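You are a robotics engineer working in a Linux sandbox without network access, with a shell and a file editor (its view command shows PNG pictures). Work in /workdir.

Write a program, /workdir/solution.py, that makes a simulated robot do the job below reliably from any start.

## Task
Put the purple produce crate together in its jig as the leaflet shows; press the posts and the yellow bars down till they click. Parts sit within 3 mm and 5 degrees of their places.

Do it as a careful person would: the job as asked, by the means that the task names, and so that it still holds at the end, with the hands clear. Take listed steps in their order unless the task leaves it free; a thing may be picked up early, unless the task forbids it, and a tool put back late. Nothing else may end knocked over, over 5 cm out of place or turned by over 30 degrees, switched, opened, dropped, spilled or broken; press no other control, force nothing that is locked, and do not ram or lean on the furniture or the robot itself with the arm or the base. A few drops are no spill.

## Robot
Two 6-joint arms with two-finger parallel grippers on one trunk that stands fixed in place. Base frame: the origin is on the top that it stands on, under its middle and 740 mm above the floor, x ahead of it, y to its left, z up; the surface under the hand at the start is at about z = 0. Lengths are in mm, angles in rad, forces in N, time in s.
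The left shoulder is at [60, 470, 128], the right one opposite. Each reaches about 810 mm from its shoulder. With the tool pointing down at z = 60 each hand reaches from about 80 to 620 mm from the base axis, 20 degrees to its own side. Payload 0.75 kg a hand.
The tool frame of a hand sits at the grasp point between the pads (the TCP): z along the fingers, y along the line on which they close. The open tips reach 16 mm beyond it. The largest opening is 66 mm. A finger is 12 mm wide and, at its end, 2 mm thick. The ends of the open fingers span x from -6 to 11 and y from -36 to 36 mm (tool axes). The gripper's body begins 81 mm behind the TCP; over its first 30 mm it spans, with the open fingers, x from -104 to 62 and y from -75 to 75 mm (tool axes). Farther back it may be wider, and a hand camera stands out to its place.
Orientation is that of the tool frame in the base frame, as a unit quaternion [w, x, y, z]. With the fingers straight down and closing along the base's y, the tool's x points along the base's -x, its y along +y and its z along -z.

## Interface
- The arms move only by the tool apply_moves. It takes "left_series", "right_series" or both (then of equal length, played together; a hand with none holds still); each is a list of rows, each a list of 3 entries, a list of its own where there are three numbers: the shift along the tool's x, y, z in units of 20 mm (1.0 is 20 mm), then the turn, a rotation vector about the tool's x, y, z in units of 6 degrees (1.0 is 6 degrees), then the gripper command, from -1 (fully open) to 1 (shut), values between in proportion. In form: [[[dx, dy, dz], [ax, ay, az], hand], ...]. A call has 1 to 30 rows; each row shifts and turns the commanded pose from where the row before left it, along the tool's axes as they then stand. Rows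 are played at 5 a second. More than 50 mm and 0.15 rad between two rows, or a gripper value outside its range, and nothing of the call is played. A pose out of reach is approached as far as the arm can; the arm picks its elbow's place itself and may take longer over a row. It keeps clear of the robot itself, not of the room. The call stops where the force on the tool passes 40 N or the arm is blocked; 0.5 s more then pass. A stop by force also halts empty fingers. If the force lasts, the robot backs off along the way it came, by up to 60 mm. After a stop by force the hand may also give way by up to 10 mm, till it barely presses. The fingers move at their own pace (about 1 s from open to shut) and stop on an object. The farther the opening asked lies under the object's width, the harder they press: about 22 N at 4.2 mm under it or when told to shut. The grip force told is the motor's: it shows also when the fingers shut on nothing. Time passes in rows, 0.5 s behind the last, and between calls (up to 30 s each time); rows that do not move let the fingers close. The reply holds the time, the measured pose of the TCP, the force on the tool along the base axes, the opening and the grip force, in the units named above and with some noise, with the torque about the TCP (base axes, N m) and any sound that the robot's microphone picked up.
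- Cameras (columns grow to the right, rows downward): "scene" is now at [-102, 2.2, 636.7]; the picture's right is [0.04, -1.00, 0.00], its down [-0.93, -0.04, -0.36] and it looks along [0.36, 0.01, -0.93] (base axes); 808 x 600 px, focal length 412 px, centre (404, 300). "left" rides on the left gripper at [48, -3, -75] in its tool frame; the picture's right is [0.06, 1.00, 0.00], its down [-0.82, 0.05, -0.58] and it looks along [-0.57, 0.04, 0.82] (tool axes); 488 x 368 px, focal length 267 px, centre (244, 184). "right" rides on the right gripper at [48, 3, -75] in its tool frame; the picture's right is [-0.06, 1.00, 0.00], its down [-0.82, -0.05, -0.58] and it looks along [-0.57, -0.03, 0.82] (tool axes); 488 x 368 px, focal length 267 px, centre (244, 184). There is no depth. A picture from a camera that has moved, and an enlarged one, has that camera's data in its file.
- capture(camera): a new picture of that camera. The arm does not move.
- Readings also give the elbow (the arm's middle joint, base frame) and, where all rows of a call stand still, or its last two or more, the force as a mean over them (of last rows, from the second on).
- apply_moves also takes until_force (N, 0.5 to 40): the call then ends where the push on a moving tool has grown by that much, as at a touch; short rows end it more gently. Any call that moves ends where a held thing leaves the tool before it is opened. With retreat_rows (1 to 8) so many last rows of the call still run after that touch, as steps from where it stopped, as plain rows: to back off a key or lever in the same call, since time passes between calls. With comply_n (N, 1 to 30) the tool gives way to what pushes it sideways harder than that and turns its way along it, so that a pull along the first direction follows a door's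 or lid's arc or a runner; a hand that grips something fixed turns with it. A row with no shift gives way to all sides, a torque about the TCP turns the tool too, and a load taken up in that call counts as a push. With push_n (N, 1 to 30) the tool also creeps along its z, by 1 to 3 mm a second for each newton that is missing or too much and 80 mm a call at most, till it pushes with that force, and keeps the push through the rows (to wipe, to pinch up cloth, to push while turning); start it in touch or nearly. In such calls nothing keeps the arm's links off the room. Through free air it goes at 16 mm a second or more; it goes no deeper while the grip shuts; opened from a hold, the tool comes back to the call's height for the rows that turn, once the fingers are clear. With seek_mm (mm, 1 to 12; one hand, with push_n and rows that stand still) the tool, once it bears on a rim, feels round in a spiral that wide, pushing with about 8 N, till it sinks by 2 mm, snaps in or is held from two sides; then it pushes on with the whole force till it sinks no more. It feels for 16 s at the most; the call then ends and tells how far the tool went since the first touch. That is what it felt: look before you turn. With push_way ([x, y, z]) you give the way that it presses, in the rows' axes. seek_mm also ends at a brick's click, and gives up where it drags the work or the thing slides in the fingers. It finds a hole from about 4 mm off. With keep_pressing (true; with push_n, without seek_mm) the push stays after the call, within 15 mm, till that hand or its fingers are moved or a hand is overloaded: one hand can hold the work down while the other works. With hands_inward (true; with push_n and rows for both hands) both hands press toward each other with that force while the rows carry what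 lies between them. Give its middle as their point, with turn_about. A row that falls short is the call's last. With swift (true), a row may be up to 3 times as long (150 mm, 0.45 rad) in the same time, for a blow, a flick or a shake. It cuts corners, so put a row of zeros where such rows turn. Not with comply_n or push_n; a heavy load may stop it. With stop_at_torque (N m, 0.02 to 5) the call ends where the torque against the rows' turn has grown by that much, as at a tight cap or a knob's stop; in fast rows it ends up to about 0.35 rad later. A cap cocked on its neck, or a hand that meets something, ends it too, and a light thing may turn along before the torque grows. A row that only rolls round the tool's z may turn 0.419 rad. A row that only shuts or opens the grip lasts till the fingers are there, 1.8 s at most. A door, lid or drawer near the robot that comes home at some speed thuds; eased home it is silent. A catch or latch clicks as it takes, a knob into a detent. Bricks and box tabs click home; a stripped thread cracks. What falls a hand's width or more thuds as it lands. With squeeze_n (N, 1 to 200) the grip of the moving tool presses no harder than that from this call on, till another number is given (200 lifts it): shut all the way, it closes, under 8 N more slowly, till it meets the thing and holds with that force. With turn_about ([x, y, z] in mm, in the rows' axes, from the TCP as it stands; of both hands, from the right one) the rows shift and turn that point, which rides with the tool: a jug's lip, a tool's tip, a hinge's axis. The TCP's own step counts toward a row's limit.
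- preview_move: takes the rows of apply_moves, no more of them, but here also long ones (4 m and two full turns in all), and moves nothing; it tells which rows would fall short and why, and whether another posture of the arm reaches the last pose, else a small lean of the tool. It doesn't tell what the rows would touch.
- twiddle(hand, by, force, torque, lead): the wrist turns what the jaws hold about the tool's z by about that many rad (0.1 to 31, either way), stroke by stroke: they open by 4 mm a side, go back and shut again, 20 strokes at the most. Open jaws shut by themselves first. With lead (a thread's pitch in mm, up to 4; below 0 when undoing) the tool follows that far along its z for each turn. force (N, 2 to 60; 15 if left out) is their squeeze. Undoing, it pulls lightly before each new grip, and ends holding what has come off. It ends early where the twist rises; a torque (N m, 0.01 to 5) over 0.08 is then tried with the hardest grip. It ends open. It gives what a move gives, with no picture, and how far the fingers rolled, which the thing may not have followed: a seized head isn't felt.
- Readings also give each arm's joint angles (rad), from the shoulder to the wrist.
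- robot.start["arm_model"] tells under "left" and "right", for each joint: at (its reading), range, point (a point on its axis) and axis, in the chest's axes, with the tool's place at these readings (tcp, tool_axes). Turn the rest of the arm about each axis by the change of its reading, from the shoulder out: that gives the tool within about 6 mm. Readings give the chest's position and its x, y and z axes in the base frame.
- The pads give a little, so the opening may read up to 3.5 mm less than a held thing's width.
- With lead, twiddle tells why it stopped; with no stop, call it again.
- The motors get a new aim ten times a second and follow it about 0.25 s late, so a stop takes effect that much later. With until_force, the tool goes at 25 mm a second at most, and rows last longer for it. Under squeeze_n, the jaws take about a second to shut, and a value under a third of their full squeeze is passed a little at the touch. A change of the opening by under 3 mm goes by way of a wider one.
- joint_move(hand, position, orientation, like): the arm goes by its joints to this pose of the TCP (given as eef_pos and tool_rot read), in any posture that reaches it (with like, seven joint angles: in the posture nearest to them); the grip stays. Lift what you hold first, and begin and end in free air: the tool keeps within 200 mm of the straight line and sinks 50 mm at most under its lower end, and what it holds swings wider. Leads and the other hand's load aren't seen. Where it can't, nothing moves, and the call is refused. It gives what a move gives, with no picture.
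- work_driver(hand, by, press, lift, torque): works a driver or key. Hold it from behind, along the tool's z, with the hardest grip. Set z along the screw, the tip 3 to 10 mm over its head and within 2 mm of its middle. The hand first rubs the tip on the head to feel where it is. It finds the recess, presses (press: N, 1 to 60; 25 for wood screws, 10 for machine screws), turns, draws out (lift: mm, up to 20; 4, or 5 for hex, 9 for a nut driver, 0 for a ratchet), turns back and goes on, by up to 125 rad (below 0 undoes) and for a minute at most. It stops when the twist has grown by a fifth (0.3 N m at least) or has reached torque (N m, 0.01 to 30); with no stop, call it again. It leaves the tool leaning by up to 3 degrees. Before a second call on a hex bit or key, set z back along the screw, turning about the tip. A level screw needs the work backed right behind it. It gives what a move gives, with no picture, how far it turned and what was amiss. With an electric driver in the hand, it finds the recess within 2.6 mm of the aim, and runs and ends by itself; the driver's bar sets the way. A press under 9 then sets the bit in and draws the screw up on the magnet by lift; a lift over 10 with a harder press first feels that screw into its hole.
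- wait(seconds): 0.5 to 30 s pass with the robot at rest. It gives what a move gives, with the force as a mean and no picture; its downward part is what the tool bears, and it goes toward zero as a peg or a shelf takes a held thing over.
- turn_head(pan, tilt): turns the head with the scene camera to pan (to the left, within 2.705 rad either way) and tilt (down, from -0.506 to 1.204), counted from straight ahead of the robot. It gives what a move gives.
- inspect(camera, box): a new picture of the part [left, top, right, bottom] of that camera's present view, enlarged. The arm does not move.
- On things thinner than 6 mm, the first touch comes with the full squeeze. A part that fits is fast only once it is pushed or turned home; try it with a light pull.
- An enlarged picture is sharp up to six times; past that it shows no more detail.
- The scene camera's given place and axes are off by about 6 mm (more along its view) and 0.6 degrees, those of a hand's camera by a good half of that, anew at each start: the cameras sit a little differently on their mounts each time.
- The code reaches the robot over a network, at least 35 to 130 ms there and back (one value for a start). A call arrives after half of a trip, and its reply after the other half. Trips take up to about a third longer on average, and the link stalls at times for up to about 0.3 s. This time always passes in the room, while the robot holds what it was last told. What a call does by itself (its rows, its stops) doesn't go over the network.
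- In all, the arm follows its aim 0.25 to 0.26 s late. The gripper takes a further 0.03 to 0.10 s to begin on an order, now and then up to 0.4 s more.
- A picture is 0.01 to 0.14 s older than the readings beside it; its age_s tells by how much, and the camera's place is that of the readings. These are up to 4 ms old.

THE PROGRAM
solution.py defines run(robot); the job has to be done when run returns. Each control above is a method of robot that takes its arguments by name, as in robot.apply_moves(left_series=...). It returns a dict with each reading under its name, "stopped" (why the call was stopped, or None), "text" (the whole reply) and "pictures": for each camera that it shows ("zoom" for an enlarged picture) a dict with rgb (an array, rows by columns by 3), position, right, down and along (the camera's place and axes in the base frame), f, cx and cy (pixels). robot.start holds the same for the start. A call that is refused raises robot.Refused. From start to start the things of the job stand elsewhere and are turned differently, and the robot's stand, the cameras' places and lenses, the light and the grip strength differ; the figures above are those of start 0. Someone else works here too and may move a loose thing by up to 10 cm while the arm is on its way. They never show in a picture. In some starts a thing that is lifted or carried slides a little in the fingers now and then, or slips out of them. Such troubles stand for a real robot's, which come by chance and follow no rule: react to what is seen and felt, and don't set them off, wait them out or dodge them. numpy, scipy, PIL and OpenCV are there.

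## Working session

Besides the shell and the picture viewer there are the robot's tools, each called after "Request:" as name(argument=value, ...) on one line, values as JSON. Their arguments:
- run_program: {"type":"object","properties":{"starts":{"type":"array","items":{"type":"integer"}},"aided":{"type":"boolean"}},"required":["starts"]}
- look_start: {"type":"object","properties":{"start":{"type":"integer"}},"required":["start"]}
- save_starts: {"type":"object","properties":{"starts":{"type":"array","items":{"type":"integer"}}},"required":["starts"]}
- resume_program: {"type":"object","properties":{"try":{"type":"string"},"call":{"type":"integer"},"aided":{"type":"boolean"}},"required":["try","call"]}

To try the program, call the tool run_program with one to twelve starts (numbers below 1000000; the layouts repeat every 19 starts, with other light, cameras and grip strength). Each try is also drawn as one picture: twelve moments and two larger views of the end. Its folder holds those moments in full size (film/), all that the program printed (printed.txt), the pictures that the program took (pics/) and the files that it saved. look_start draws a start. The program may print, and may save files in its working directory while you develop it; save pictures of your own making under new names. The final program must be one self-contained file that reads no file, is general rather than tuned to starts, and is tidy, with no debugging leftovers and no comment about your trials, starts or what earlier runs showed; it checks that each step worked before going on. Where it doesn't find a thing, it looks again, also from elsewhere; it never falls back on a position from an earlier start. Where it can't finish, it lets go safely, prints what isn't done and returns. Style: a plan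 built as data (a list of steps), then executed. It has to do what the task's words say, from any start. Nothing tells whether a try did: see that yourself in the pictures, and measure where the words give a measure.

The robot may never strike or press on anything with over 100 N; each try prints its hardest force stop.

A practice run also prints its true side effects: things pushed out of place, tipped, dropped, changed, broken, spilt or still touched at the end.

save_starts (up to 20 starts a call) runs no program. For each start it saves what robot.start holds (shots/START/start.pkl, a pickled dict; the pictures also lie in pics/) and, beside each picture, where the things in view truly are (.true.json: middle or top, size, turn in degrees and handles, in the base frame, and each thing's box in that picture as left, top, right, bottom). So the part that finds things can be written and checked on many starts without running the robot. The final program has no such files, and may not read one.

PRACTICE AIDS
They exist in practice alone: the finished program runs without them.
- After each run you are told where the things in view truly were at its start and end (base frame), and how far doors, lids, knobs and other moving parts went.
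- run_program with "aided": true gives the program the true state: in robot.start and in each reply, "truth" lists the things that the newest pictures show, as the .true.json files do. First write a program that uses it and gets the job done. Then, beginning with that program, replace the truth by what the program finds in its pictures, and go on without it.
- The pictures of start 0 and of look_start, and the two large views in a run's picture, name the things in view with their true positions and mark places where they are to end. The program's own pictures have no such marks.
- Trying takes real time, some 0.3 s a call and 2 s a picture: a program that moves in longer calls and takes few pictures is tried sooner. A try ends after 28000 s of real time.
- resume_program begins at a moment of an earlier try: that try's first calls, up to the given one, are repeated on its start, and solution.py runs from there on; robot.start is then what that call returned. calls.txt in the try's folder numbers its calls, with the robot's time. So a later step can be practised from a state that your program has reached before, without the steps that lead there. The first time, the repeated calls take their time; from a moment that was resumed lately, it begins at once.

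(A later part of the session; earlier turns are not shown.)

```bash
cd /workdir; ls src tmp | head -120; cat tmp/stress.py; cat tmp/t16.py; cat tmp/t33.py; cat build.sh; wc -l src/*.py
```

```text
src:
__pycache__
a_geom.py
b_shapes.py
c_fit.py
d_arm.py
dev.py
e_eyes.py
f_grasps.py
g_skills.py
h_fit.py
harness.py

tmp:
a.png
all0.png
all1.png
all2.png
b.png
c.png
cal_004_start0.pkl
cal_004_start4.pkl
cam0.npy
e1.py
e10.py
e2.py
e2b.py
e3.py
e4.py
e5.py
e6.py
e7.py
e8.py
e9.py
ed.py
ev.sh
final.py
final_028.py
go.py
inject.py
l1.py
l2.py
lg.sh
o1
o1.txt
o2
o2.txt
pv.py
show
shp.py
src_v1
src_v2
src_v3
src_v4
src_v5
stress.py
stress2.py
t1.py
t10.py
t11.py
t12.py
t13.py
t14.py
t15.py
t16.py
t17.py
t18.py
t19.py
t2.py
t20.py
t21.py
t3.py
t30.py
t31.py
t32.py
t33.py
t34.py
t35.py
t36.py
t37.py
t4.py
t5.py
t6.py
t7.py
t8.py
t9.py
tile.py
txt.py
whole.py
x1.py
x2.py
x3.py
x4.py
def run(robot):
    r=Butter(robot); b=Fitter(r); r.arm_up(b, 1/330, int(time.time()))
    rng=r.rng; best=b.best_way; moved=set()
    def best_way(names, place):
        out=best(names, place); name=out[0]; group=KIT[name][1] or name
        if name in b.stocked and group not in moved and rng.random() < 0.06:
            moved.add(group); a=rng.uniform(0,6.3); d=rng.uniform(30,100); c=pose(b.poses[name][:3,3])
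            m=shift(d*np.cos(a),d*np.sin(a))@c@turn(z=rng.uniform(-.3,.3))@inv(c)
            old=dict(b.poses)
            for n in [group]+[n for n in b.stocked if KIT[n][1]==group]: b.poses[n]=m@old[n]
            if b.best_turn(out[1],name,b.poses[name],out[2])[1]<4: note('INJECTED move',group,d)
            else: b.poses=old
        return out
    b.best_way=best_way; global UNFREEZE
    go_on(b)
import sys,time; sys.path[:0]=['/workdir','/workdir/src']
import lib; from lib import *
import dev
lib.note=lambda *a:None; lib.show=lambda *a:None
def truth(b,f):
    k={'long crate wall':'long wall','short crate wall':'short wall','stacking bar':'bar','corner post':'post'}; cnt={}
    for t in f.truth:
        c=t['centre']; yaw=t['yaw']*DEG+(np.pi/2 if t['size'][1]>t['size'][0] else 0)
        if t['name'] in k:
            kk=k[t['name']]; cnt[kk]=cnt.get(kk,0)+1; b.poses[f'{kk} {cnt[kk]}']=shift(c[0],c[1],t['foot_top_z'][0])@turn(z=yaw)
        elif t['name']=='crate floor': b.poses['floor']=shift(c[0],c[1],24)
        elif t['name']=='post block': b.poses['block']=shift(c[0],c[1])@turn(z=t['yaw']*DEG)
        elif t['name']=='wall stand': b.poses['stand']=shift(c[0],c[1])@turn(z=t['yaw']*DEG+np.pi/2)
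if __name__=='__main__':
  for n in range(int(sys.argv[1]),int(sys.argv[2])):
    f=dev.Fake(n); b=Fitter(f); truth(b,f); L,R=b.arms['left'],b.arms['right']; out=[]; t0=time.time()
    for i,(label,kind,place) in enumerate(PLAN):
        names=[m for m in KIT if kind_of(m)==kind and m not in b.placed]
        name,tk,g=b.best_way(names,place); c=b.best_turn(tk,name,b.poses[name],g)[1]+g.cost
        fi,re=b.fitting(tk,name,g,place),b.resting(tk,name,g); v=six(g.hand@shift(z=16)@DOWN)
        s=f'{tk.side[0]}{c:.1f}'
        if fi<min(re+6,18): s+=f'+{fi:.1f}'
        elif re<20: s+=f'r{re-6:.1f}'
        else:
            cc,T,like,part=b.passing(tk,name,g,place); w=six(like@T.hand@shift(z=16)@DOWN@inv(like)); s+=f'[{v[0]:.0f},{v[4]:.0f}>{w[0]:.0f},{w[4]:.0f},{like[0,0]:.0f} c{cc:.1f}]'
        if kind=='bar':
            R.load=name; R.hold=inv(R.tool)@b.poses[name]; p=shift(z=6)@b.poses[name]; o=b.way_out(R,p); R.load=None
            if o is not p: s+=str(np.round(six(inv(p)@o)[[0,1,5]]).astype(int))+f'g{b.gap(carry(o,SHAPES["bar"].skin(12)),name):.0f}'
        out.append(s); b.placed[name]=place
    print(n,' '.join(out),f'{time.time()-t0:.0f}s')
import sys,time; sys.path[:0]=['/workdir','/workdir/src']
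import lib, dev
from lib import *
run,ck,name,step=sys.argv[1],int(sys.argv[2]),sys.argv[3],int(sys.argv[4])
r=dev.Replay(run,ck); b=restore(r,run,ck,False)
if len(sys.argv)>5:
    v=np.array(sys.argv[5].split(),float); b.poses[name]=pose(v[:3],rot(v[3:]*DEG))@pose(-shape_of(name).middle())
print(six(b.poses[name]))
t=time.time(); n,arm,g=b.best_way([name],PLAN[step].arguments[1]); print(time.time()-t)
c,like=b.taking(arm,name,g); tool=b.poses[name]@like@g.hand
print(c,six(like),'tip',six(tool@shift(z=16)@DOWN),'gap',b.gap(carry(tool,hand_skin(g.opening)),name),'crowd',b.crowding(name,tool,g.opening),'strain',arm.strain(tool))
t=time.time(); o=b.roomiest(name); print(time.time()-t,[(round(c,1),w[:2]) for c,w,_ in o[:5]])
t=time.time(); p=b.best_drag(name,100); print(time.time()-t)
#!/bin/bash
cd /workdir; cat src/[a-z]_*.py src/harness.py > lib.py
if [ -n "$1" ]; then cat lib.py "$@" > solution.py; fi
    93 src/a_geom.py
   238 src/b_shapes.py
   388 src/c_fit.py
   343 src/d_arm.py
    70 src/dev.py
   377 src/e_eyes.py
   282 src/f_grasps.py
   235 src/g_skills.py
   255 src/h_fit.py
    72 src/harness.py
  2353 total
```

```bash
cd /workdir; cat src/a_geom.py src/b_shapes.py
```

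```text
"""Puts the produce crate together: four posts, four walls, two stacking bars.

Lengths are in mm and poses are 4 x 4 matrices.  The arms are soft and their
readings are off by degrees, so every part is measured in the pictures by
fitting its edges, and the hand is steered until the part is over its place.
"""
from collections import namedtuple
from functools import cache, lru_cache
from itertools import product

import cv2
import numpy as np
from scipy.spatial.transform import Rotation

DEG = np.pi / 180


# ---------------------------------------------------------------- poses

def rot(vector):
    return cv2.Rodrigues(np.asarray(vector, float))[0]


def rotvec(matrix):
    return Rotation.from_matrix(matrix[:3, :3]).as_rotvec()


def pose(position=(0, 0, 0), axes=None):
    out = np.eye(4)
    out[:3, 3] = position
    if axes is not None:
        out[:3, :3] = axes
    return out


def shift(x=0.0, y=0.0, z=0.0):
    return pose((x, y, z))


def turn(x=0.0, y=0.0, z=0.0):
    return pose(axes=rot((x, y, z)))


def inv(a):
    return pose(-a[:3, :3].T @ a[:3, 3], a[:3, :3].T)


def carry(a, points):
    return np.asarray(points, float) @ a[:3, :3].T + a[:3, 3]


def nudge(a, step):
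    """The pose after a shift and a turn along its own axes."""
    return a @ pose(step[:3], rot(step[3:]))


def moves(steps):
    """Poses for many rows of shift and turn."""
    out = np.tile(np.eye(4), (len(steps), 1, 1))
    out[:, :3, :3] = Rotation.from_rotvec(steps[:, 3:]).as_matrix()
    out[:, :3, 3] = steps[:, :3]
    return out


def offset(a, b):
    """The shift and turn, along a's axes, that lead from a to b."""
    d = inv(a) @ b
    return np.r_[d[:3, 3], rotvec(d)]


def yaw_of(a):
    return np.arctan2(a[1, 0] - a[0, 1], a[0, 0] + a[1, 1])


def lean_of(a):
    return np.arccos(np.clip(a[2, 2], -1, 1))


def level(a, z):
    return shift(a[0, 3], a[1, 3], z) @ turn(z=yaw_of(a))


def lattice(xs, ys, zs):
    return np.array([(x, y, z) for x in xs for y in ys for z in zs], float)


def wrap(angle, period=2 * np.pi):
    return (angle + period / 2) % period - period / 2


np.set_printoptions(precision=2, suppress=True, linewidth=170)  # DEV
def six(a): return np.r_[a[:3, 3], rotvec(a) / DEG]  # DEV


# ---------------------------------------------------------------- shapes of the parts

NONE = (0.0, 0.0, 0.0)
X, Y, Z = np.eye(3)

FLOOR_TOP = 24.0
SOCKET_X, SOCKET_Y, SOCKET_DEPTH = 75.0, 115.0, 14.0
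POST_SHOULDER, POST_HEIGHT = 108.0, 122.0
WALL_HEIGHT = 94.0
BAR_THICKNESS = 12.0


def edge(start, end, dark=NONE, facing=NONE, also=NONE, bulge=NONE):
    """A straight edge.  `dark` points to its darker side, if that is known.  It
    counts only for an eye on the side `facing` (and `also`).  A rounded edge is
    given by its axis and by `bulge`, its radius pointing outward."""
    return start, end, dark, facing, also, bulge


def outline(start, end, one, other, radius=0.0):
    """The edge between two faces with these normals, when only one of them is seen."""
    one, other = np.array(one, float), np.array(other, float)
    inset, bulge = radius * (one + other), radius * (one + other) / np.sqrt(2)
    return [edge(start - inset, end - inset, NONE, s * one, -s * other, bulge) for s in (1, -1)]


def box_outline(low, high, radius=0.0):
    middle, half, edges = (np.array(low) + high) / 2, (np.array(high) - low) / 2, []
    for way, one, other in ((X, Y, Z), (Y, Z, X), (Z, X, Y)):
        for a, b in ((1, 1), (1, -1), (-1, 1), (-1, -1)):
            centre, run = middle + half * (a * one + b * other), way * (half - radius)
            edges += outline(centre - run, centre + run, a * one, b * other, radius)
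    return edges


def sides(x, y, half_x, half_y, z):
    """The sides of a level rectangle: from, to and the way inward."""
    corners = np.array([(x + a * half_x, y + b * half_y, z) for a, b in ((1, 1), (-1, 1), (-1, -1), (1, -1))], float)
    return [(corners[i - 1], corners[i], np.cross(Z, np.sign(corners[i] - corners[i - 1]))) for i in range(4)]


class Shape:
    """Edges to look for, and boxes that hide what lies behind them."""

    def __init__(self, edges=(), boxes=(), halo=1.0):
        self.edges = np.array(edges, float).reshape(-1, 6, 3)
        self.boxes = np.array(boxes, float).reshape(-1, 2, 3)
        self.halo = halo

    def corners(self):
        return lattice(*zip(self.boxes[:, 0].min(0), self.boxes[:, 1].max(0)))

    def middle(self):
        return self.corners().mean(0)

    def facets(self):
        """The faces of the box round it all, in small pieces: their middles (from the box's own) and their normals times their areas."""
        size, points, normals = np.ptp(self.corners(), axis=0), [], []
        counts = np.clip(np.round(size / 8), 1, 12).astype(int)
        steps = [(np.arange(n) + 0.5) * length / n - length / 2 for n, length in zip(counts, size)]
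        for axis in range(3):
            for sign in (1, -1):
                face = lattice(*steps[:axis], [sign * size[axis] / 2], *steps[axis + 1:])
                points += list(face)
                normals += [sign * np.eye(3)[axis] * size.min() / size[axis] / len(face)] * len(face)
        return np.float32(points), np.float32(normals)

    def skin(self, pitch):
        """Points all over the boxes."""
        points = []
        for low, high in self.boxes:
            grid = lattice(*[np.linspace(a, b, int((b - a) / pitch) + 2) for a, b in zip(low, high)])
            points.append(grid[np.any((grid == low) | (grid == high), 1)])
        return np.vstack(points)

    def distances(self, points):
        """How far those points are that come within 30 mm; below zero if they are inside."""
        points = points[np.all((points > self.boxes[:, 0].min(0) - 30) & (points < self.boxes[:, 1].max(0) + 30), 1)]
        beyond = np.maximum(self.boxes[:, 0] - points[:, None], points[:, None] - self.boxes[:, 1])
        return (np.linalg.norm(np.maximum(beyond, 0), axis=2) + np.minimum(beyond.max(2), 0)).min(1, initial=30)

    def distance(self, points):
        return self.distances(points).min(initial=30)

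    def holds(self, points):
        """Which of the points are inside."""
        return np.all((points[:, None] > self.boxes[:, 0]) & (points[:, None] < self.boxes[:, 1]), 2).any(1)

    def edge_points(self, eye, pitch):
        """Points along the edges, with each edge's direction and darker side."""
        edges = self.edges[np.all(np.einsum("nkj,nj->nk", self.edges[:, 3:5], eye - self.edges[:, 0]) >= 0, 1)]
        run = edges[:, 1] - edges[:, 0]
        length = np.linalg.norm(run, axis=1)
        out = np.cross(run, eye - edges[:, 0])
        out *= (np.sign(np.sum(out * edges[:, 5], 1)) * np.linalg.norm(edges[:, 5], axis=1)
                / (np.linalg.norm(out, axis=1) + 1e-9))[:, None]
        counts = np.maximum(np.round(length / pitch).astype(int), 1)
        index = np.repeat(np.arange(len(counts)), counts)
        share = (np.arange(len(index)) - np.repeat(np.cumsum(counts) - counts, counts) + 1) / (counts[index] + 1)
        return (edges[:, 0] + out)[index] + run[index] * share[:, None], (run / length[:, None])[index], edges[index, 2]


def floor_shape():
    """Origin in the middle of the top face, the long side along y."""
    edges = [edge(a, b, inward, inward) for a, b, inward in sides(0, 0, 95, 135, 0)]
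    for x in (SOCKET_X, -SOCKET_X):
        for y in (SOCKET_Y, -SOCKET_Y):
            edges += [edge(a, b, inward) for a, b, inward in sides(x, y, 12.5, 12.5, 0)]
    for x in (-40, 0, 40):
        for y in np.linspace(-80, 80, 7):
            for a, b, inward in sides(x, y, 12, 3, 0)[1::2] + sides(x, y, 14.8, 1, 0)[::2]:
                edges += [edge(a, b, inward, inward), edge(a, b, NONE, -inward)]
    return Shape(edges, [((-95, -135, -20), (95, 135, 0))])


def post_shape():
    """Origin under the foot.  Four ribs leave a groove in each face; a pin stands on top."""
    top, flare, groove, mouth = POST_SHOULDER, 103.0, 2.4, 4.4
    edges = [edge((0, 0, top + 1), (0, 0, top + 10), bulge=(s * 3.2, s * 3.2, 0)) for s in (1, -1)]
    boxes = [((-12, -12, 0), (12, 12, 14)), ((-6, -6, 0), (6, 6, top)), ((-4.5, -4.5, top), (4.5, 4.5, 121))]
    for quarter in range(4):
        axes = np.round(rot((0, 0, quarter * np.pi / 2)))
        face = [edge((12, 12, 15), (12, 12, top)), edge((12, -2, 14), (12, 2, 14), Z, X)]
        face += outline(np.array((12, -10.5, 0)), np.array((12, 10.5, 0)), X, -Z, 1.0)
        face += outline(np.array((12, 12, 1.5)), np.array((12, 12, 13)), X, Y, 1.0)
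        for s in (1, -1):
            face += [edge((12, s * groove, 15), (12, s * groove, flare), -s * Y, X),
                     edge((12, s * groove, flare), (12, s * mouth, top), -s * Y, X),
                     edge((12, s * mouth, top), (12, s * 12, top)), edge((12, s * mouth, top), (6, s * mouth, top), NONE, Z)]
        edges += list(np.array(face, float) @ axes.T)
        for box in (((groove, groove, 0), (12, 12, flare)), ((mouth, mouth, flare), (12, 12, top))):
            boxes.append(np.sort(np.array(box) @ axes.T, 0))
    return Shape(edges, boxes)


def wall_shape(half, columns):
    """Origin under the middle of the lower edge, the length along x.  A rail runs along the top."""
    plate, rail = ((-half, -2, 0), (half, 2, WALL_HEIGHT)), ((10 - half, -5, 76), (half - 10, 5, WALL_HEIGHT))
    edges = [e for e in box_outline(*plate) if min(e[0][2], e[1][2]) < WALL_HEIGHT or abs(e[1][0] - e[0][0]) < 1]
    edges += [e for e in box_outline(*rail, 1.0) if e[0][2] > 90 or abs(e[1][2] - e[0][2]) > 1]
    for s in (1, -1):
        for end in (1, -1):
            edges += outline(np.array((end * (half - 9), 2 * s, WALL_HEIGHT)), np.array((end * half, 2 * s, WALL_HEIGHT)), Z, s * Y)
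        for x in np.linspace(17 - half, half - 17, columns):
            for z in (24.0, 53.0):
                for way, run, far in ((X, 7.5 * Z, 2.75), (-X, 7.5 * Z, 2.75), (Z, 0.7 * X, 10.35), (-Z, 0.7 * X, 10.35)):
                    centre = np.array((x, 2 * s, z)) + way * far
                    edges += [edge(centre - run, centre + run, NONE, s * Y - 0.25 * way, way),
                              edge(centre - run, centre + run, NONE, s * Y + 0.25 * way, -way - 0.4 * s * Y)]
    return Shape(edges, [plate, rail])


def bar_shape():
    """Origin under the middle, the length along x, a hole near each end and a rib on top."""
    plate, rib = ((-89, -14, 0), (89, 14, BAR_THICKNESS)), ((-45, -7, BAR_THICKNESS), (45, 7, 20))
    edges = box_outline(*plate) + [edge(a, b, NONE, -inward - 0.25 * Z, Z) for a, b, inward in sides(0, 0, 89, 14, BAR_THICKNESS)]
    edges += [e for e in box_outline(*rib, 1.0) if min(e[0][2], e[1][2]) > 18]
    for x in (SOCKET_X, -SOCKET_X):
        for z, face in ((BAR_THICKNESS, Z), (0, -Z)):
            rim = [(x + 5.95 * np.cos(a), 5.95 * np.sin(a), z) for a in np.arange(17) * np.pi / 8]
            edges += [edge(a, b, NONE, face) for a, b in zip(rim, rim[1:])]
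    return Shape(edges, [plate, rib])


def fingers_shape(opening):
    """The fingers in the tool's frame, which has the middle of the fingertips at z = 16."""
    half, edges, boxes = opening / 2, [], []
    for s in (1, -1):
        edges += [edge((4.85, s * half, 16), (-4.85, s * half, 16), s * Y),
                  edge((-4.85, s * half, 16), (-18.5, s * (half + 3.85), -20), s * Y),
                  edge((4.85, s * (half + 2.46), 16), (11.33, s * (half + 12.33), -12), -s * Y)]
        for low, high, wide, thick in ((6, 16, 7, 6), (-6, 6, 10, 10), (-18, -6, 14, 14), (-28, -18, 17, 17), (-40, -28, 19, 22), (-81, -40, 26, 32)):
            boxes.append(np.sort([(-wide, s * half, low), (wide, s * (half + thick), high)], 0))
    return Shape(edges, boxes, halo=1.5)


def hand_shape(opening):
    """The fingers with the gripper's body and its camera."""
    body = [((-110, -30, -150), (0, 30, -81)), ((-32, -78, -125), (28, 78, -81)), ((-40, -40, -250), (40, 40, -125)),
            ((53, -16, -100), (66, 16, -68)), ((25, -16, -125), (66, 16, -84))]
    return Shape(boxes=[*body, *fingers_shape(opening).boxes], halo=1.5)


@cache
def hand_skin(opening):
    return hand_shape(opening).skin(9)


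FLOOR = floor_shape()
SHAPES = {"post": post_shape(), "long wall": wall_shape(108.5, 10), "short wall": wall_shape(68.5, 6), "bar": bar_shape()}
BLOCK = Shape(boxes=[((-50, -50, 0), (50, 50, 20))])
STAND = Shape(boxes=[((-60, -86, 0), (60, 86, 30))])
GROUND = Shape(boxes=[((-95, -135, -24), (95, 135, 0)), ((-101, -141, -24), (101, 141, -8)), ((-109, -149, -24), (109, 149, -20)),
                      ((-900, -900, -200), (900, 900, -24))])  # the crate's floor, its jig and the table
FOREARM = Shape(boxes=[((-45, -45, -50), (45, 45, 340))])


# The kit: each part's kind, the holder that it comes in, and its place there.
KIT = {f"post {i + 1}": ("post", "block", shift(x, y, 6))
       for i, (x, y) in enumerate(((31, 31), (-31, 31), (-31, -31), (31, -31)))}
KIT.update({name: (name[:-2], "stand", shift(0, y, 8))
            for name, y in (("short wall 1", -66), ("short wall 2", -22), ("long wall 1", 22), ("long wall 2", 66))})
KIT.update({"bar 1": ("bar", None, None), "bar 2": ("bar", None, None)})


def flips(name):
    """The turns about a part's middle that leave its outline nearly as it is."""
    middle, step = shape_of(name).middle(), 1 if kind_of(name) == "bar" else 2
    return [pose(middle) @ turn(x=k * np.pi / 2) @ pose(-middle) for k in range(0, 4, step)]


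def pole_distance(points):
    """How far these points are from the middle of the pole that carries the scene camera."""
    return np.hypot(points[:, 0] + 0.157 * points[:, 2], points[:, 1])


def kind_of(name):
    return KIT[name][0]


def shape_of(name):
    return {"floor": FLOOR, "block": BLOCK, "stand": STAND}.get(name) or SHAPES[kind_of(name)]


def colour_of(name):
    return {"post": "black", "floo": "black", "bar ": "yellow", "long": "purple", "shor": "purple"}.get(name[:4])


CLEAR = 146.0  # nothing on the table is this high, the leaflet aside
CARRY = {"post": 180, "long wall": 170, "short wall": 170, "bar": 185}  # height of a carried part's underside


def lifted(name, part):
    """A part's pose at carrying height, levelled if it is nearly upright."""
    if lean_of(part) < 12 * DEG:
        return level(part, CARRY[kind_of(name)])
    return shift(z=CARRY[kind_of(name)] - carry(part, shape_of(name).corners())[:, 2].min()) @ part
```

```bash
cd /workdir; cat src/c_fit.py
```

```text
# ---------------------------------------------------------------- pictures

class View:
    """A picture with its lens; `told` is the camera's pose as the robot reads it."""

    def __init__(self, picture):
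        self.rgb = np.asarray(picture["rgb"])
        self.f = float(picture["f"])
        self.centre = np.array([picture["cx"], picture["cy"]], float) - 0.5
        axes = np.column_stack([picture["right"], picture["down"], picture["along"]])
        self.told = pose(picture["position"], Rotation.from_matrix(axes).as_matrix())
        self.size = np.array(self.rgb.shape[1::-1])
        self.tone = cv2.GaussianBlur(np.sqrt(self.rgb.astype(np.float32) + 8) * 16, (0, 0), 0.7)

    def pixels(self, points):
        """Pixels of points that are given in the camera's frame."""
        return points[..., :2] / np.maximum(points[..., 2:], 1.0) * self.f + self.centre

    def rays(self, pixels):
        flat = (np.asarray(pixels, float) - self.centre) / self.f
        return np.concatenate([flat, np.ones_like(flat[..., :1])], -1)

    def on_level(self, camera, pixels, z):
        """Where the rays of these pixels meet the level z."""
        way = self.rays(pixels) @ camera[:3, :3].T
        return camera[:3, 3] + way * ((z - camera[2, 3]) / way[..., 2:])

    def inside(self, pixels, margin=0):
        return np.all((pixels >= margin) & (pixels <= self.size - 1 - margin), -1)


def sample(image, pixels):
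    flat = pixels.reshape(len(pixels), -1, 2).astype(np.float32)
    values = cv2.remap(image, flat, None, cv2.INTER_LINEAR, borderMode=cv2.BORDER_REPLICATE)
    return values.reshape(pixels.shape[:-1] + image.shape[2:])


def entry(eye, ways, boxes, grow=0.0):
    """At how many times its length each ray enters one of the boxes (rows of low and high corner)."""
    ways = np.float32(np.where(np.abs(ways) < 1e-9, 1e-9, ways).T.copy()[:, None])
    a = np.float32(boxes[:, 0] - grow - eye).T[..., None] / ways
    b = np.float32(boxes[:, 1] + grow - eye).T[..., None] / ways
    enter, leave = np.minimum(a, b).max(0), np.maximum(a, b).min(0)
    return np.where((enter < leave) & (leave > 0), enter, 1e4).min(0)


def blocked(eye, points, boxes, grow=0.0):
    return entry(eye, points - eye, boxes, grow) < 1


class Sight:
    """One shape in one picture.  `camera` and `body` name poses; `cover` lists
    (shape, pose name) of what may stand in front of it."""

    def __init__(self, view, camera, shape, body, cover=(), weight=1.0, solid=True):
        self.view, self.camera, self.shape, self.body = view, camera, shape, body
        self.cover, self.weight, self.solid = cover, weight, solid

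    def choose(self, poses):
        """Picks the points of the shape's edges that the camera can see."""
        seen = inv(poses[self.camera]) @ poses[self.body]
        eye = inv(seen)[:3, 3]
        scale = self.view.f / max(np.linalg.norm(eye), 60.0)
        points, ways, darks = self.shape.edge_points(eye, np.clip(11 / scale, 1.5, 8.0))
        local = carry(seen, points)
        keep = self.view.inside(self.view.pixels(local), 5) & (local[:, 2] > 15)
        keep &= np.linalg.norm(np.cross(ways, points - eye), axis=1) > 0.2 * np.linalg.norm(points - eye, axis=1)
        if self.solid:
            keep &= ~blocked(eye, points, self.shape.boxes, -0.45)
        for shape, name in self.cover:
            into = inv(poses[name]) @ poses[self.body]
            keep &= ~blocked(carry(into, eye), carry(into, points), shape.boxes, shape.halo)
        self.points, self.ways, self.darks = points[keep], ways[keep], darks[keep]
        self.runs = np.eye(3)[np.abs(self.ways).argmax(1)]  # the axis along which each point's edge runs

    def project(self, poses):
        seen = inv(poses[self.camera]) @ poses[self.body]
        local = carry(seen, self.points)
        at = self.view.pixels(local)
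        along = self.view.pixels(carry(seen, self.points + 0.1 * self.ways)) - at
        along /= np.linalg.norm(along, axis=1, keepdims=True) + 1e-12
        return seen, local, at, along, along[:, ::-1] * [1, -1]

    def search(self, poses, reach):
        """Finds the steps in tone across each edge point, within `reach` pixels."""
        self.choose(poses)
        if not len(self.points):
            return
        seen, _, at, along, across = self.project(poses)
        darker = np.sum((self.view.pixels(carry(seen, self.points + 0.1 * self.darks)) - at) * across, 1)
        steps = np.arange(-int(reach) - 3, int(reach) + 4)
        grid = (at[:, None, None] + across[:, None, None] * steps[:, None, None]
                + along[:, None, None] * np.array([-3.0, -1.5, 0, 1.5, 3.0])[:, None])
        profile = sample(self.view.tone, grid).mean(2)
        slope = (profile[:, 2:] - profile[:, :-2]) / 2
        grey = slope @ np.array([0.3, 0.5, 0.2], np.float32)
        strength = np.sqrt(grey ** 2 + 0.5 * ((slope - grey[..., None]) ** 2).mean(2))
        strength *= darker[:, None] * grey <= 0
        left, mid, right = strength[:, :-2], strength[:, 1:-1], strength[:, 2:]
        near = cv2.dilate(strength.astype(np.float32), np.ones((1, 7), np.uint8))[:, 1:-1]
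        peak = (mid > left) & (mid >= right) & (mid > 0.45 * near)
        where = steps[2:-2] + 0.5 * (left - right) / np.minimum(left - 2 * mid + right, -1e-6) * peak
        self.trust = peak * np.clip((mid - 0.7) / 3.0, 0, 1)
        self.found = where + np.sum(at * across, 1)[:, None]
        self.across = across

    def misses(self, poses, width):
        """How far each point lies from its edge in pixels, and what that is worth."""
        seen, local, at, _, _ = self.project(poses)
        gaps = self.found - np.sum(at * self.across, 1)[:, None]
        worth = self.trust / (1 + (gaps / width) ** 2) ** 2
        best = worth.argmax(1)
        index = np.arange(len(best))
        return seen, local, gaps[index, best], worth[index, best]

    def equations(self, poses, width):
        seen, local, gap, worth = self.misses(poses, width)
        depth = local[:, 2:]
        pull = np.column_stack([self.across, -np.sum(self.across * local[:, :2], 1) / depth[:, 0]]) * self.view.f / depth
        own = pull @ seen[:3, :3]
        slopes = {self.camera: -np.hstack([pull, np.cross(local, pull)]),
                  self.body: np.hstack([own, np.cross(self.points, own)])}
        return slopes, gap, worth * self.weight / (2 * max(width, 1.0)) ** 2

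    def tally(self, poses):
        """For the edges along each axis: how many points the picture bears out, and how many are in view."""
        self.search(poses, 4)
        worth = self.misses(poses, 1.5)[3] if len(self.points) else np.zeros(0)
        return np.array([worth @ self.runs, self.runs.sum(0)])

    def match(self, poses):
        return matches([self], poses)[self.body]


def fair_shares(counts):
    """Weights by which a few short edges across count as much as many long ones along."""
    return np.minimum(counts, 30) / np.maximum(counts, 1)


def matches(sights, poses, fair=True, least=10):
    """For each thing, the share of its visible edges (of `least` points at least) that the pictures bear out."""
    sums, shares = {}, {}
    for sight in sights:
        sums[sight.body] = sums.get(sight.body, 0) + sight.tally(poses)
    for name, (good, counts) in sums.items():
        weights = fair_shares(counts) if fair else np.ones(3)
        shares[name] = good @ weights / max(counts @ weights, least)
    return shares


def agreement(sights, poses):
    """The share of all visible edges that the pictures bear out."""
    good, count = sum(sight.tally(poses) for sight in sights).sum(1)
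    return good / max(count, 10)


def spread(mm, degrees):
    """Inverse variances of a pose that is known to within so much."""
    sigma = np.r_[np.broadcast_to(mm, 3), np.broadcast_to(degrees, 3) * DEG]
    return np.diag(1 / sigma ** 2)


RIGID = spread(0.01, 0.001)


def adjoint(a):
    axes, p = a[:3, :3], a[:3, 3]
    cross = np.array([[0, -p[2], p[1]], [p[2], 0, -p[0]], [-p[1], p[0], 0]])
    return np.block([[axes, cross @ axes], [np.zeros((3, 3)), axes]])


def fit(poses, free, sights, ties=(), reaches=(12, 6, 3)):
    """Moves the free poses until the shapes' edges lie on those of the pictures.

    A tie (a, b, expected, weights) says that pose b, seen from pose a (None for
    the base), is about `expected`.  Returns the poses and their covariance."""
    poses = dict(poses)
    slot = {name: slice(6 * i, 6 * i + 6) for i, name in enumerate(free)}
    count = 6 * len(free)
    for reach in reaches:
        for sight in sights:
            sight.search(poses, reach)
        for width in (0.7, 0.5, 0.35, 0.3):
            normal, pull = np.eye(count) * 1e-6, np.zeros(count)
            for sight in sights:
                if len(sight.points):
                    slopes, gap, worth = sight.equations(poses, max(width * reach, 0.8))
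                    rows = np.zeros((len(gap), count))
                    for name in slopes.keys() & slot.keys():
                        rows[:, slot[name]] = slopes[name]
                    normal += rows.T @ (rows * worth[:, None])
                    pull += rows.T @ (gap * worth)
            for a, b, expected, weights in ties:
                now = poses[b] if a is None else inv(poses[a]) @ poses[b]
                rows = np.zeros((6, count))
                if b in slot:
                    rows[:, slot[b]] = np.eye(6)
                if a in slot:
                    rows[:, slot[a]] = -adjoint(inv(now))
                normal += rows.T @ weights @ rows
                pull += rows.T @ weights @ offset(now, expected)
            step = np.linalg.solve(normal, pull)
            for name in free:
                poses[name] = nudge(poses[name], step[slot[name]])
    return poses, np.linalg.inv(normal)


@lru_cache(4)
def edge_maps(view, blur):
    """For each of eight directions, how near each pixel is to an edge across it."""
    dx, dy = (cv2.Sobel(view.tone, cv2.CV_32F, a, 1 - a, scale=0.125) for a in (1, 0))
    maps = []
    for angle in np.arange(8) * np.pi / 8:
        c, s = np.float32(np.cos(angle)), np.float32(np.sin(angle))
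        across, along = np.abs(dx * c + dy * s).max(2), np.abs(dy * c - dx * s).max(2)
        edge = np.clip((across - 1.5 * along - 0.7) / 4, 0, 1)
        wide = cv2.dilate(edge, np.ones((int(blur) | 1,) * 2, np.uint8))
        maps.append(cv2.GaussianBlur(wide, (0, 0), blur / 2) - 0.6 * cv2.GaussianBlur(wide, (0, 0), 3 * blur))
    return np.array(maps)


def hunt(sights, poses, name, trials, blur=3.0, keep=4, riders=()):
    """The best few of many trial values of one pose, judged by the edges.  The poses `riders` move with it."""
    trials = np.array(trials)
    scores = np.zeros(len(trials))
    for sight in sights:
        sight.choose(poses)
        if not len(sight.points):
            continue
        maps = edge_maps(sight.view, blur)
        thin = np.concatenate([index[::1 + len(index) // 100] for index in map(np.flatnonzero, sight.runs.T)])
        points, ways, shares = sight.points[thin], sight.ways[thin], sight.runs[thin] @ fair_shares(sight.runs[thin].sum(0))
        camera, body = (trials @ (inv(poses[name]) @ poses[n]) if n in (name, *riders) else poses[n] for n in (sight.camera, sight.body))
        seen = np.linalg.inv(camera) @ body
        for part in np.array_split(np.arange(len(trials)), 1 + len(trials) // 1000):
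            axes = seen[part, :3, :3].transpose(0, 2, 1)
            local = points @ axes + seen[part, None, :3, 3]
            at = sight.view.pixels(local)
            along = sight.view.pixels(local + 0.1 * ways @ axes) - at
            bins = np.round(np.arctan2(along[..., 0], -along[..., 1]) * 8 / np.pi).astype(int) % 8
            x, y = np.clip(np.round(at), 0, sight.view.size - 1).astype(int).transpose(2, 0, 1)
            scores[part] += (maps[bins, y, x] * sight.view.inside(at)) @ shares
    best = []
    for index in np.argsort(-scores)[:300]:
        if all(np.linalg.norm(offset(b, trials[index]) * [1, 1, 1, 200, 200, 200]) > 7 for b in best):
            best.append(trials[index])
            if len(best) == keep:
                break
    return best


def around(centre, *spans):
    """Poses on a grid about a pose; each span is (axis 0 to 5, half width, step)."""
    grids = np.meshgrid(*[np.arange(-round(w / s), round(w / s) + 1) * s for _, w, s in spans])
    steps = np.zeros((grids[0].size, 6))
    for (axis, _, _), grid in zip(spans, grids):
        steps[:, axis] = grid.ravel()
    return centre @ moves(steps)


def colour_mask(view, colour):
    hue, saturation, value = cv2.split(cv2.cvtColor(cv2.GaussianBlur(view.rgb, (0, 0), 1.0), cv2.COLOR_RGB2HSV))
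    return {"purple": (hue > 122) & (hue < 150) & (saturation > 70) & (value > 20),
            "yellow": (hue > 18) & (hue < 34) & (saturation > 130) & (value > 70),
            "wood": (hue > 6) & (hue < 20) & (saturation > 85) & (value > 40),
            "black": (saturation < 110) & (value < 85)}[colour].astype(np.uint8)


def blobs(view, camera, colour, z, least, gap=5):
    """The patches of a colour, as points on the level z; the largest first.
    Those within `gap` pixels of each other count as one."""
    mask = cv2.morphologyEx(colour_mask(view, colour), cv2.MORPH_OPEN, np.ones((2, 2), np.uint8))
    count, labels = cv2.connectedComponents(cv2.dilate(mask, np.ones((gap, gap), np.uint8)))
    labels *= mask
    found = []
    for label in range(1, count):
        points = view.on_level(camera, np.argwhere(labels == label)[:, ::-1], z)
        area = np.sum((np.linalg.norm(points - camera[:3, 3], axis=1) / view.f) ** 2)
        if area > least and np.abs(points[:, :2].mean(0) - (200, 0)).max() < 600:
            found.append((area, points))
    return [points for _, points in sorted(found, key=lambda item: -item[0])]


def coloured(view, camera, trials, points, colour):
    """For each trial pose, the share of these points of the thing that show the colour."""
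    mask = cv2.GaussianBlur(colour_mask(view, colour).astype(np.float32), (0, 0), 1.5)
    seen = (inv(camera) @ trials).astype(np.float32)
    shares = []
    for part in np.array_split(seen, 1 + len(seen) // 4000):
        at = view.pixels(np.float32(points) @ part[:, :3, :3].transpose(0, 2, 1) + part[:, None, :3, 3])
        shares.append((sample(mask, at) * view.inside(at)).mean(1))
    return np.concatenate(shares)


def joined(sights, poses, name):
    """One shape, in the frame of the pose `name`, of all the edge points that these sights see."""
    edges = []
    for sight in sights:
        sight.choose(poses)
        into = inv(poses[name]) @ poses[sight.body]
        edges += [edge(*carry(into, (p - 0.2 * w, p + 0.2 * w))) for p, w in zip(sight.points, sight.ways)]
    return Shape(edges)


def distinct(trials, landmarks, count):
    """The first few trials whose landmarks, in any order, differ by some millimetres."""
    kept = []
    for trial in trials:
        marks = landmarks(trial)
        if all(np.linalg.norm(marks[:, None] - old, axis=2).min(1).max() > 8 for _, old in kept):
            kept.append((trial, marks))
            if len(kept) == count:
                break
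    return [trial for trial, _ in kept]



class Clue:
    """What a picture tells of where a stray part of some colour can be.

    `things` lists the shape, pose and colour of all that is known to be there;
    `before` is a picture from the same place, taken before the part strayed."""

    def __init__(self, view, camera, colour, things, before=None):
        self.view, self.camera = view, camera
        pixels = np.stack(np.meshgrid(*[np.arange(0.5, length, 2) for length in view.size]), -1)
        ways = view.rays(pixels).reshape(-1, 3) @ camera[:3, :3].T
        depths = np.array([entry(carry(inv(place), camera[:3, 3]), ways @ place[:3, :3], shape.boxes, 1.5) for shape, place, _ in things])
        alike = np.array([other == colour for _, _, other in things])[depths.argmin(0)] & (depths.min(0) < 2000)
        self.depth, alike = (cv2.resize(np.float32(values).reshape(pixels.shape[:2]), view.size, interpolation=cv2.INTER_NEAREST)
                             for values in (depths.min(0), alike))
        alike = cv2.dilate(alike, np.ones((5, 5), np.uint8)) > 0
        if before is None:
            worth = np.where(alike, 0, 0.3 if colour == "black" else 0.6)
        else:
            change = np.clip((np.abs(view.tone - before.tone).max(2) - 5) / 8, -0.3, 1)
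            worth = np.where(alike, np.minimum(change, 0.5), change if colour == "black" else 1)
        shown = cv2.morphologyEx(colour_mask(view, colour), cv2.MORPH_CLOSE, np.ones((5, 5), np.uint8))
        self.worth = cv2.GaussianBlur(np.float32(np.where(shown, worth, -1)), (0, 0), 1.2)

    def seeds(self, count, chance):
        """Points over the table, at any likely height, that lie behind promising pixels."""
        pixels = np.argwhere(self.worth > 0.2)[:, ::-1]
        if not len(pixels):
            return np.zeros((0, 3))
        points = self.view.on_level(self.camera, chance.choice(pixels, 8 * count), chance.triangular(0, 10, 140, (8 * count, 1)))
        return points[over_table(points)][:count]

    def scores(self, trials, points, normals):
        """How much of what is promising each trial pose covers, less what it should not cover."""
        seen = np.float32(inv(self.camera) @ trials)
        axes = seen[:, :3, :3].transpose(0, 2, 1)
        local = points @ axes + seen[:, None, :3, 3]
        area = np.maximum(-np.sum(normals @ axes * local, 2), 0) / np.linalg.norm(local, axis=2)
        at = self.view.pixels(local)
        shown = self.view.inside(at) & (sample(self.depth, at) > local[..., 2] - 8)
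        return np.sum(area * np.where(shown, sample(self.worth, at), -0.05), 1)


def over_table(points):
    return (np.abs(points[:, 0] - 220) < 300) & (np.abs(points[:, 1]) < 600)


def fit_outline(clues, shape):
    """Poses at which a shape covers what the clues point to, the best first, by climbing from many random ones."""
    chance, (points, normals) = np.random.default_rng(0), shape.facets()

    def scores(trials):
        lowest = (trials[:, 2, :3] @ points.T).min(1) + trials[:, 2, 3]
        parts = np.array_split(trials, 1 + len(trials) // 3000)
        return (sum(np.concatenate([clue.scores(part, points, normals) for part in parts]) for clue in clues)
                + np.minimum(lowest + 2, 0) / 40 - np.maximum(lowest, 0) / 1500)

    seeds = np.vstack([clue.seeds(2000, chance) for clue in clues])
    if not len(seeds):
        return []
    flat = Rotation.from_euler("xz", np.column_stack([chance.integers(0, 2, len(seeds)) * np.pi / 2, chance.uniform(0, np.pi, len(seeds))]))
    trials = moves(np.vstack([np.hstack([seeds, turns.as_rotvec()]) for turns in (flat, Rotation.random(len(seeds), random_state=0))]))
    trials = trials[np.argsort(-scores(trials))[:80]]
    for count, size in zip((80, 80, 80, 60, 60, 40, 40, 30, 30, 30, 30, 30), np.geomspace(18, 1.5, 12)):
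        steps = chance.normal(size=(count, 50, 6)) * size * np.r_[[1] * 3, [DEG] * 3] * chance.uniform(0.2, 1, (count, 50, 1))
        steps[:, 0] = 0
        young = trials[:count, None] @ moves(steps.reshape(-1, 6)).reshape(count, 50, 4, 4)
        worth = scores(young.reshape(-1, 4, 4)).reshape(count, 50)
        trials = young[np.arange(count), worth.argmax(1)][np.argsort(-worth.max(1))]
    note('outline', np.sort(worth.max(1))[::-5])
    return distinct(trials, lambda trial: carry(trial, shape.corners() - shape.middle()), 5)
```

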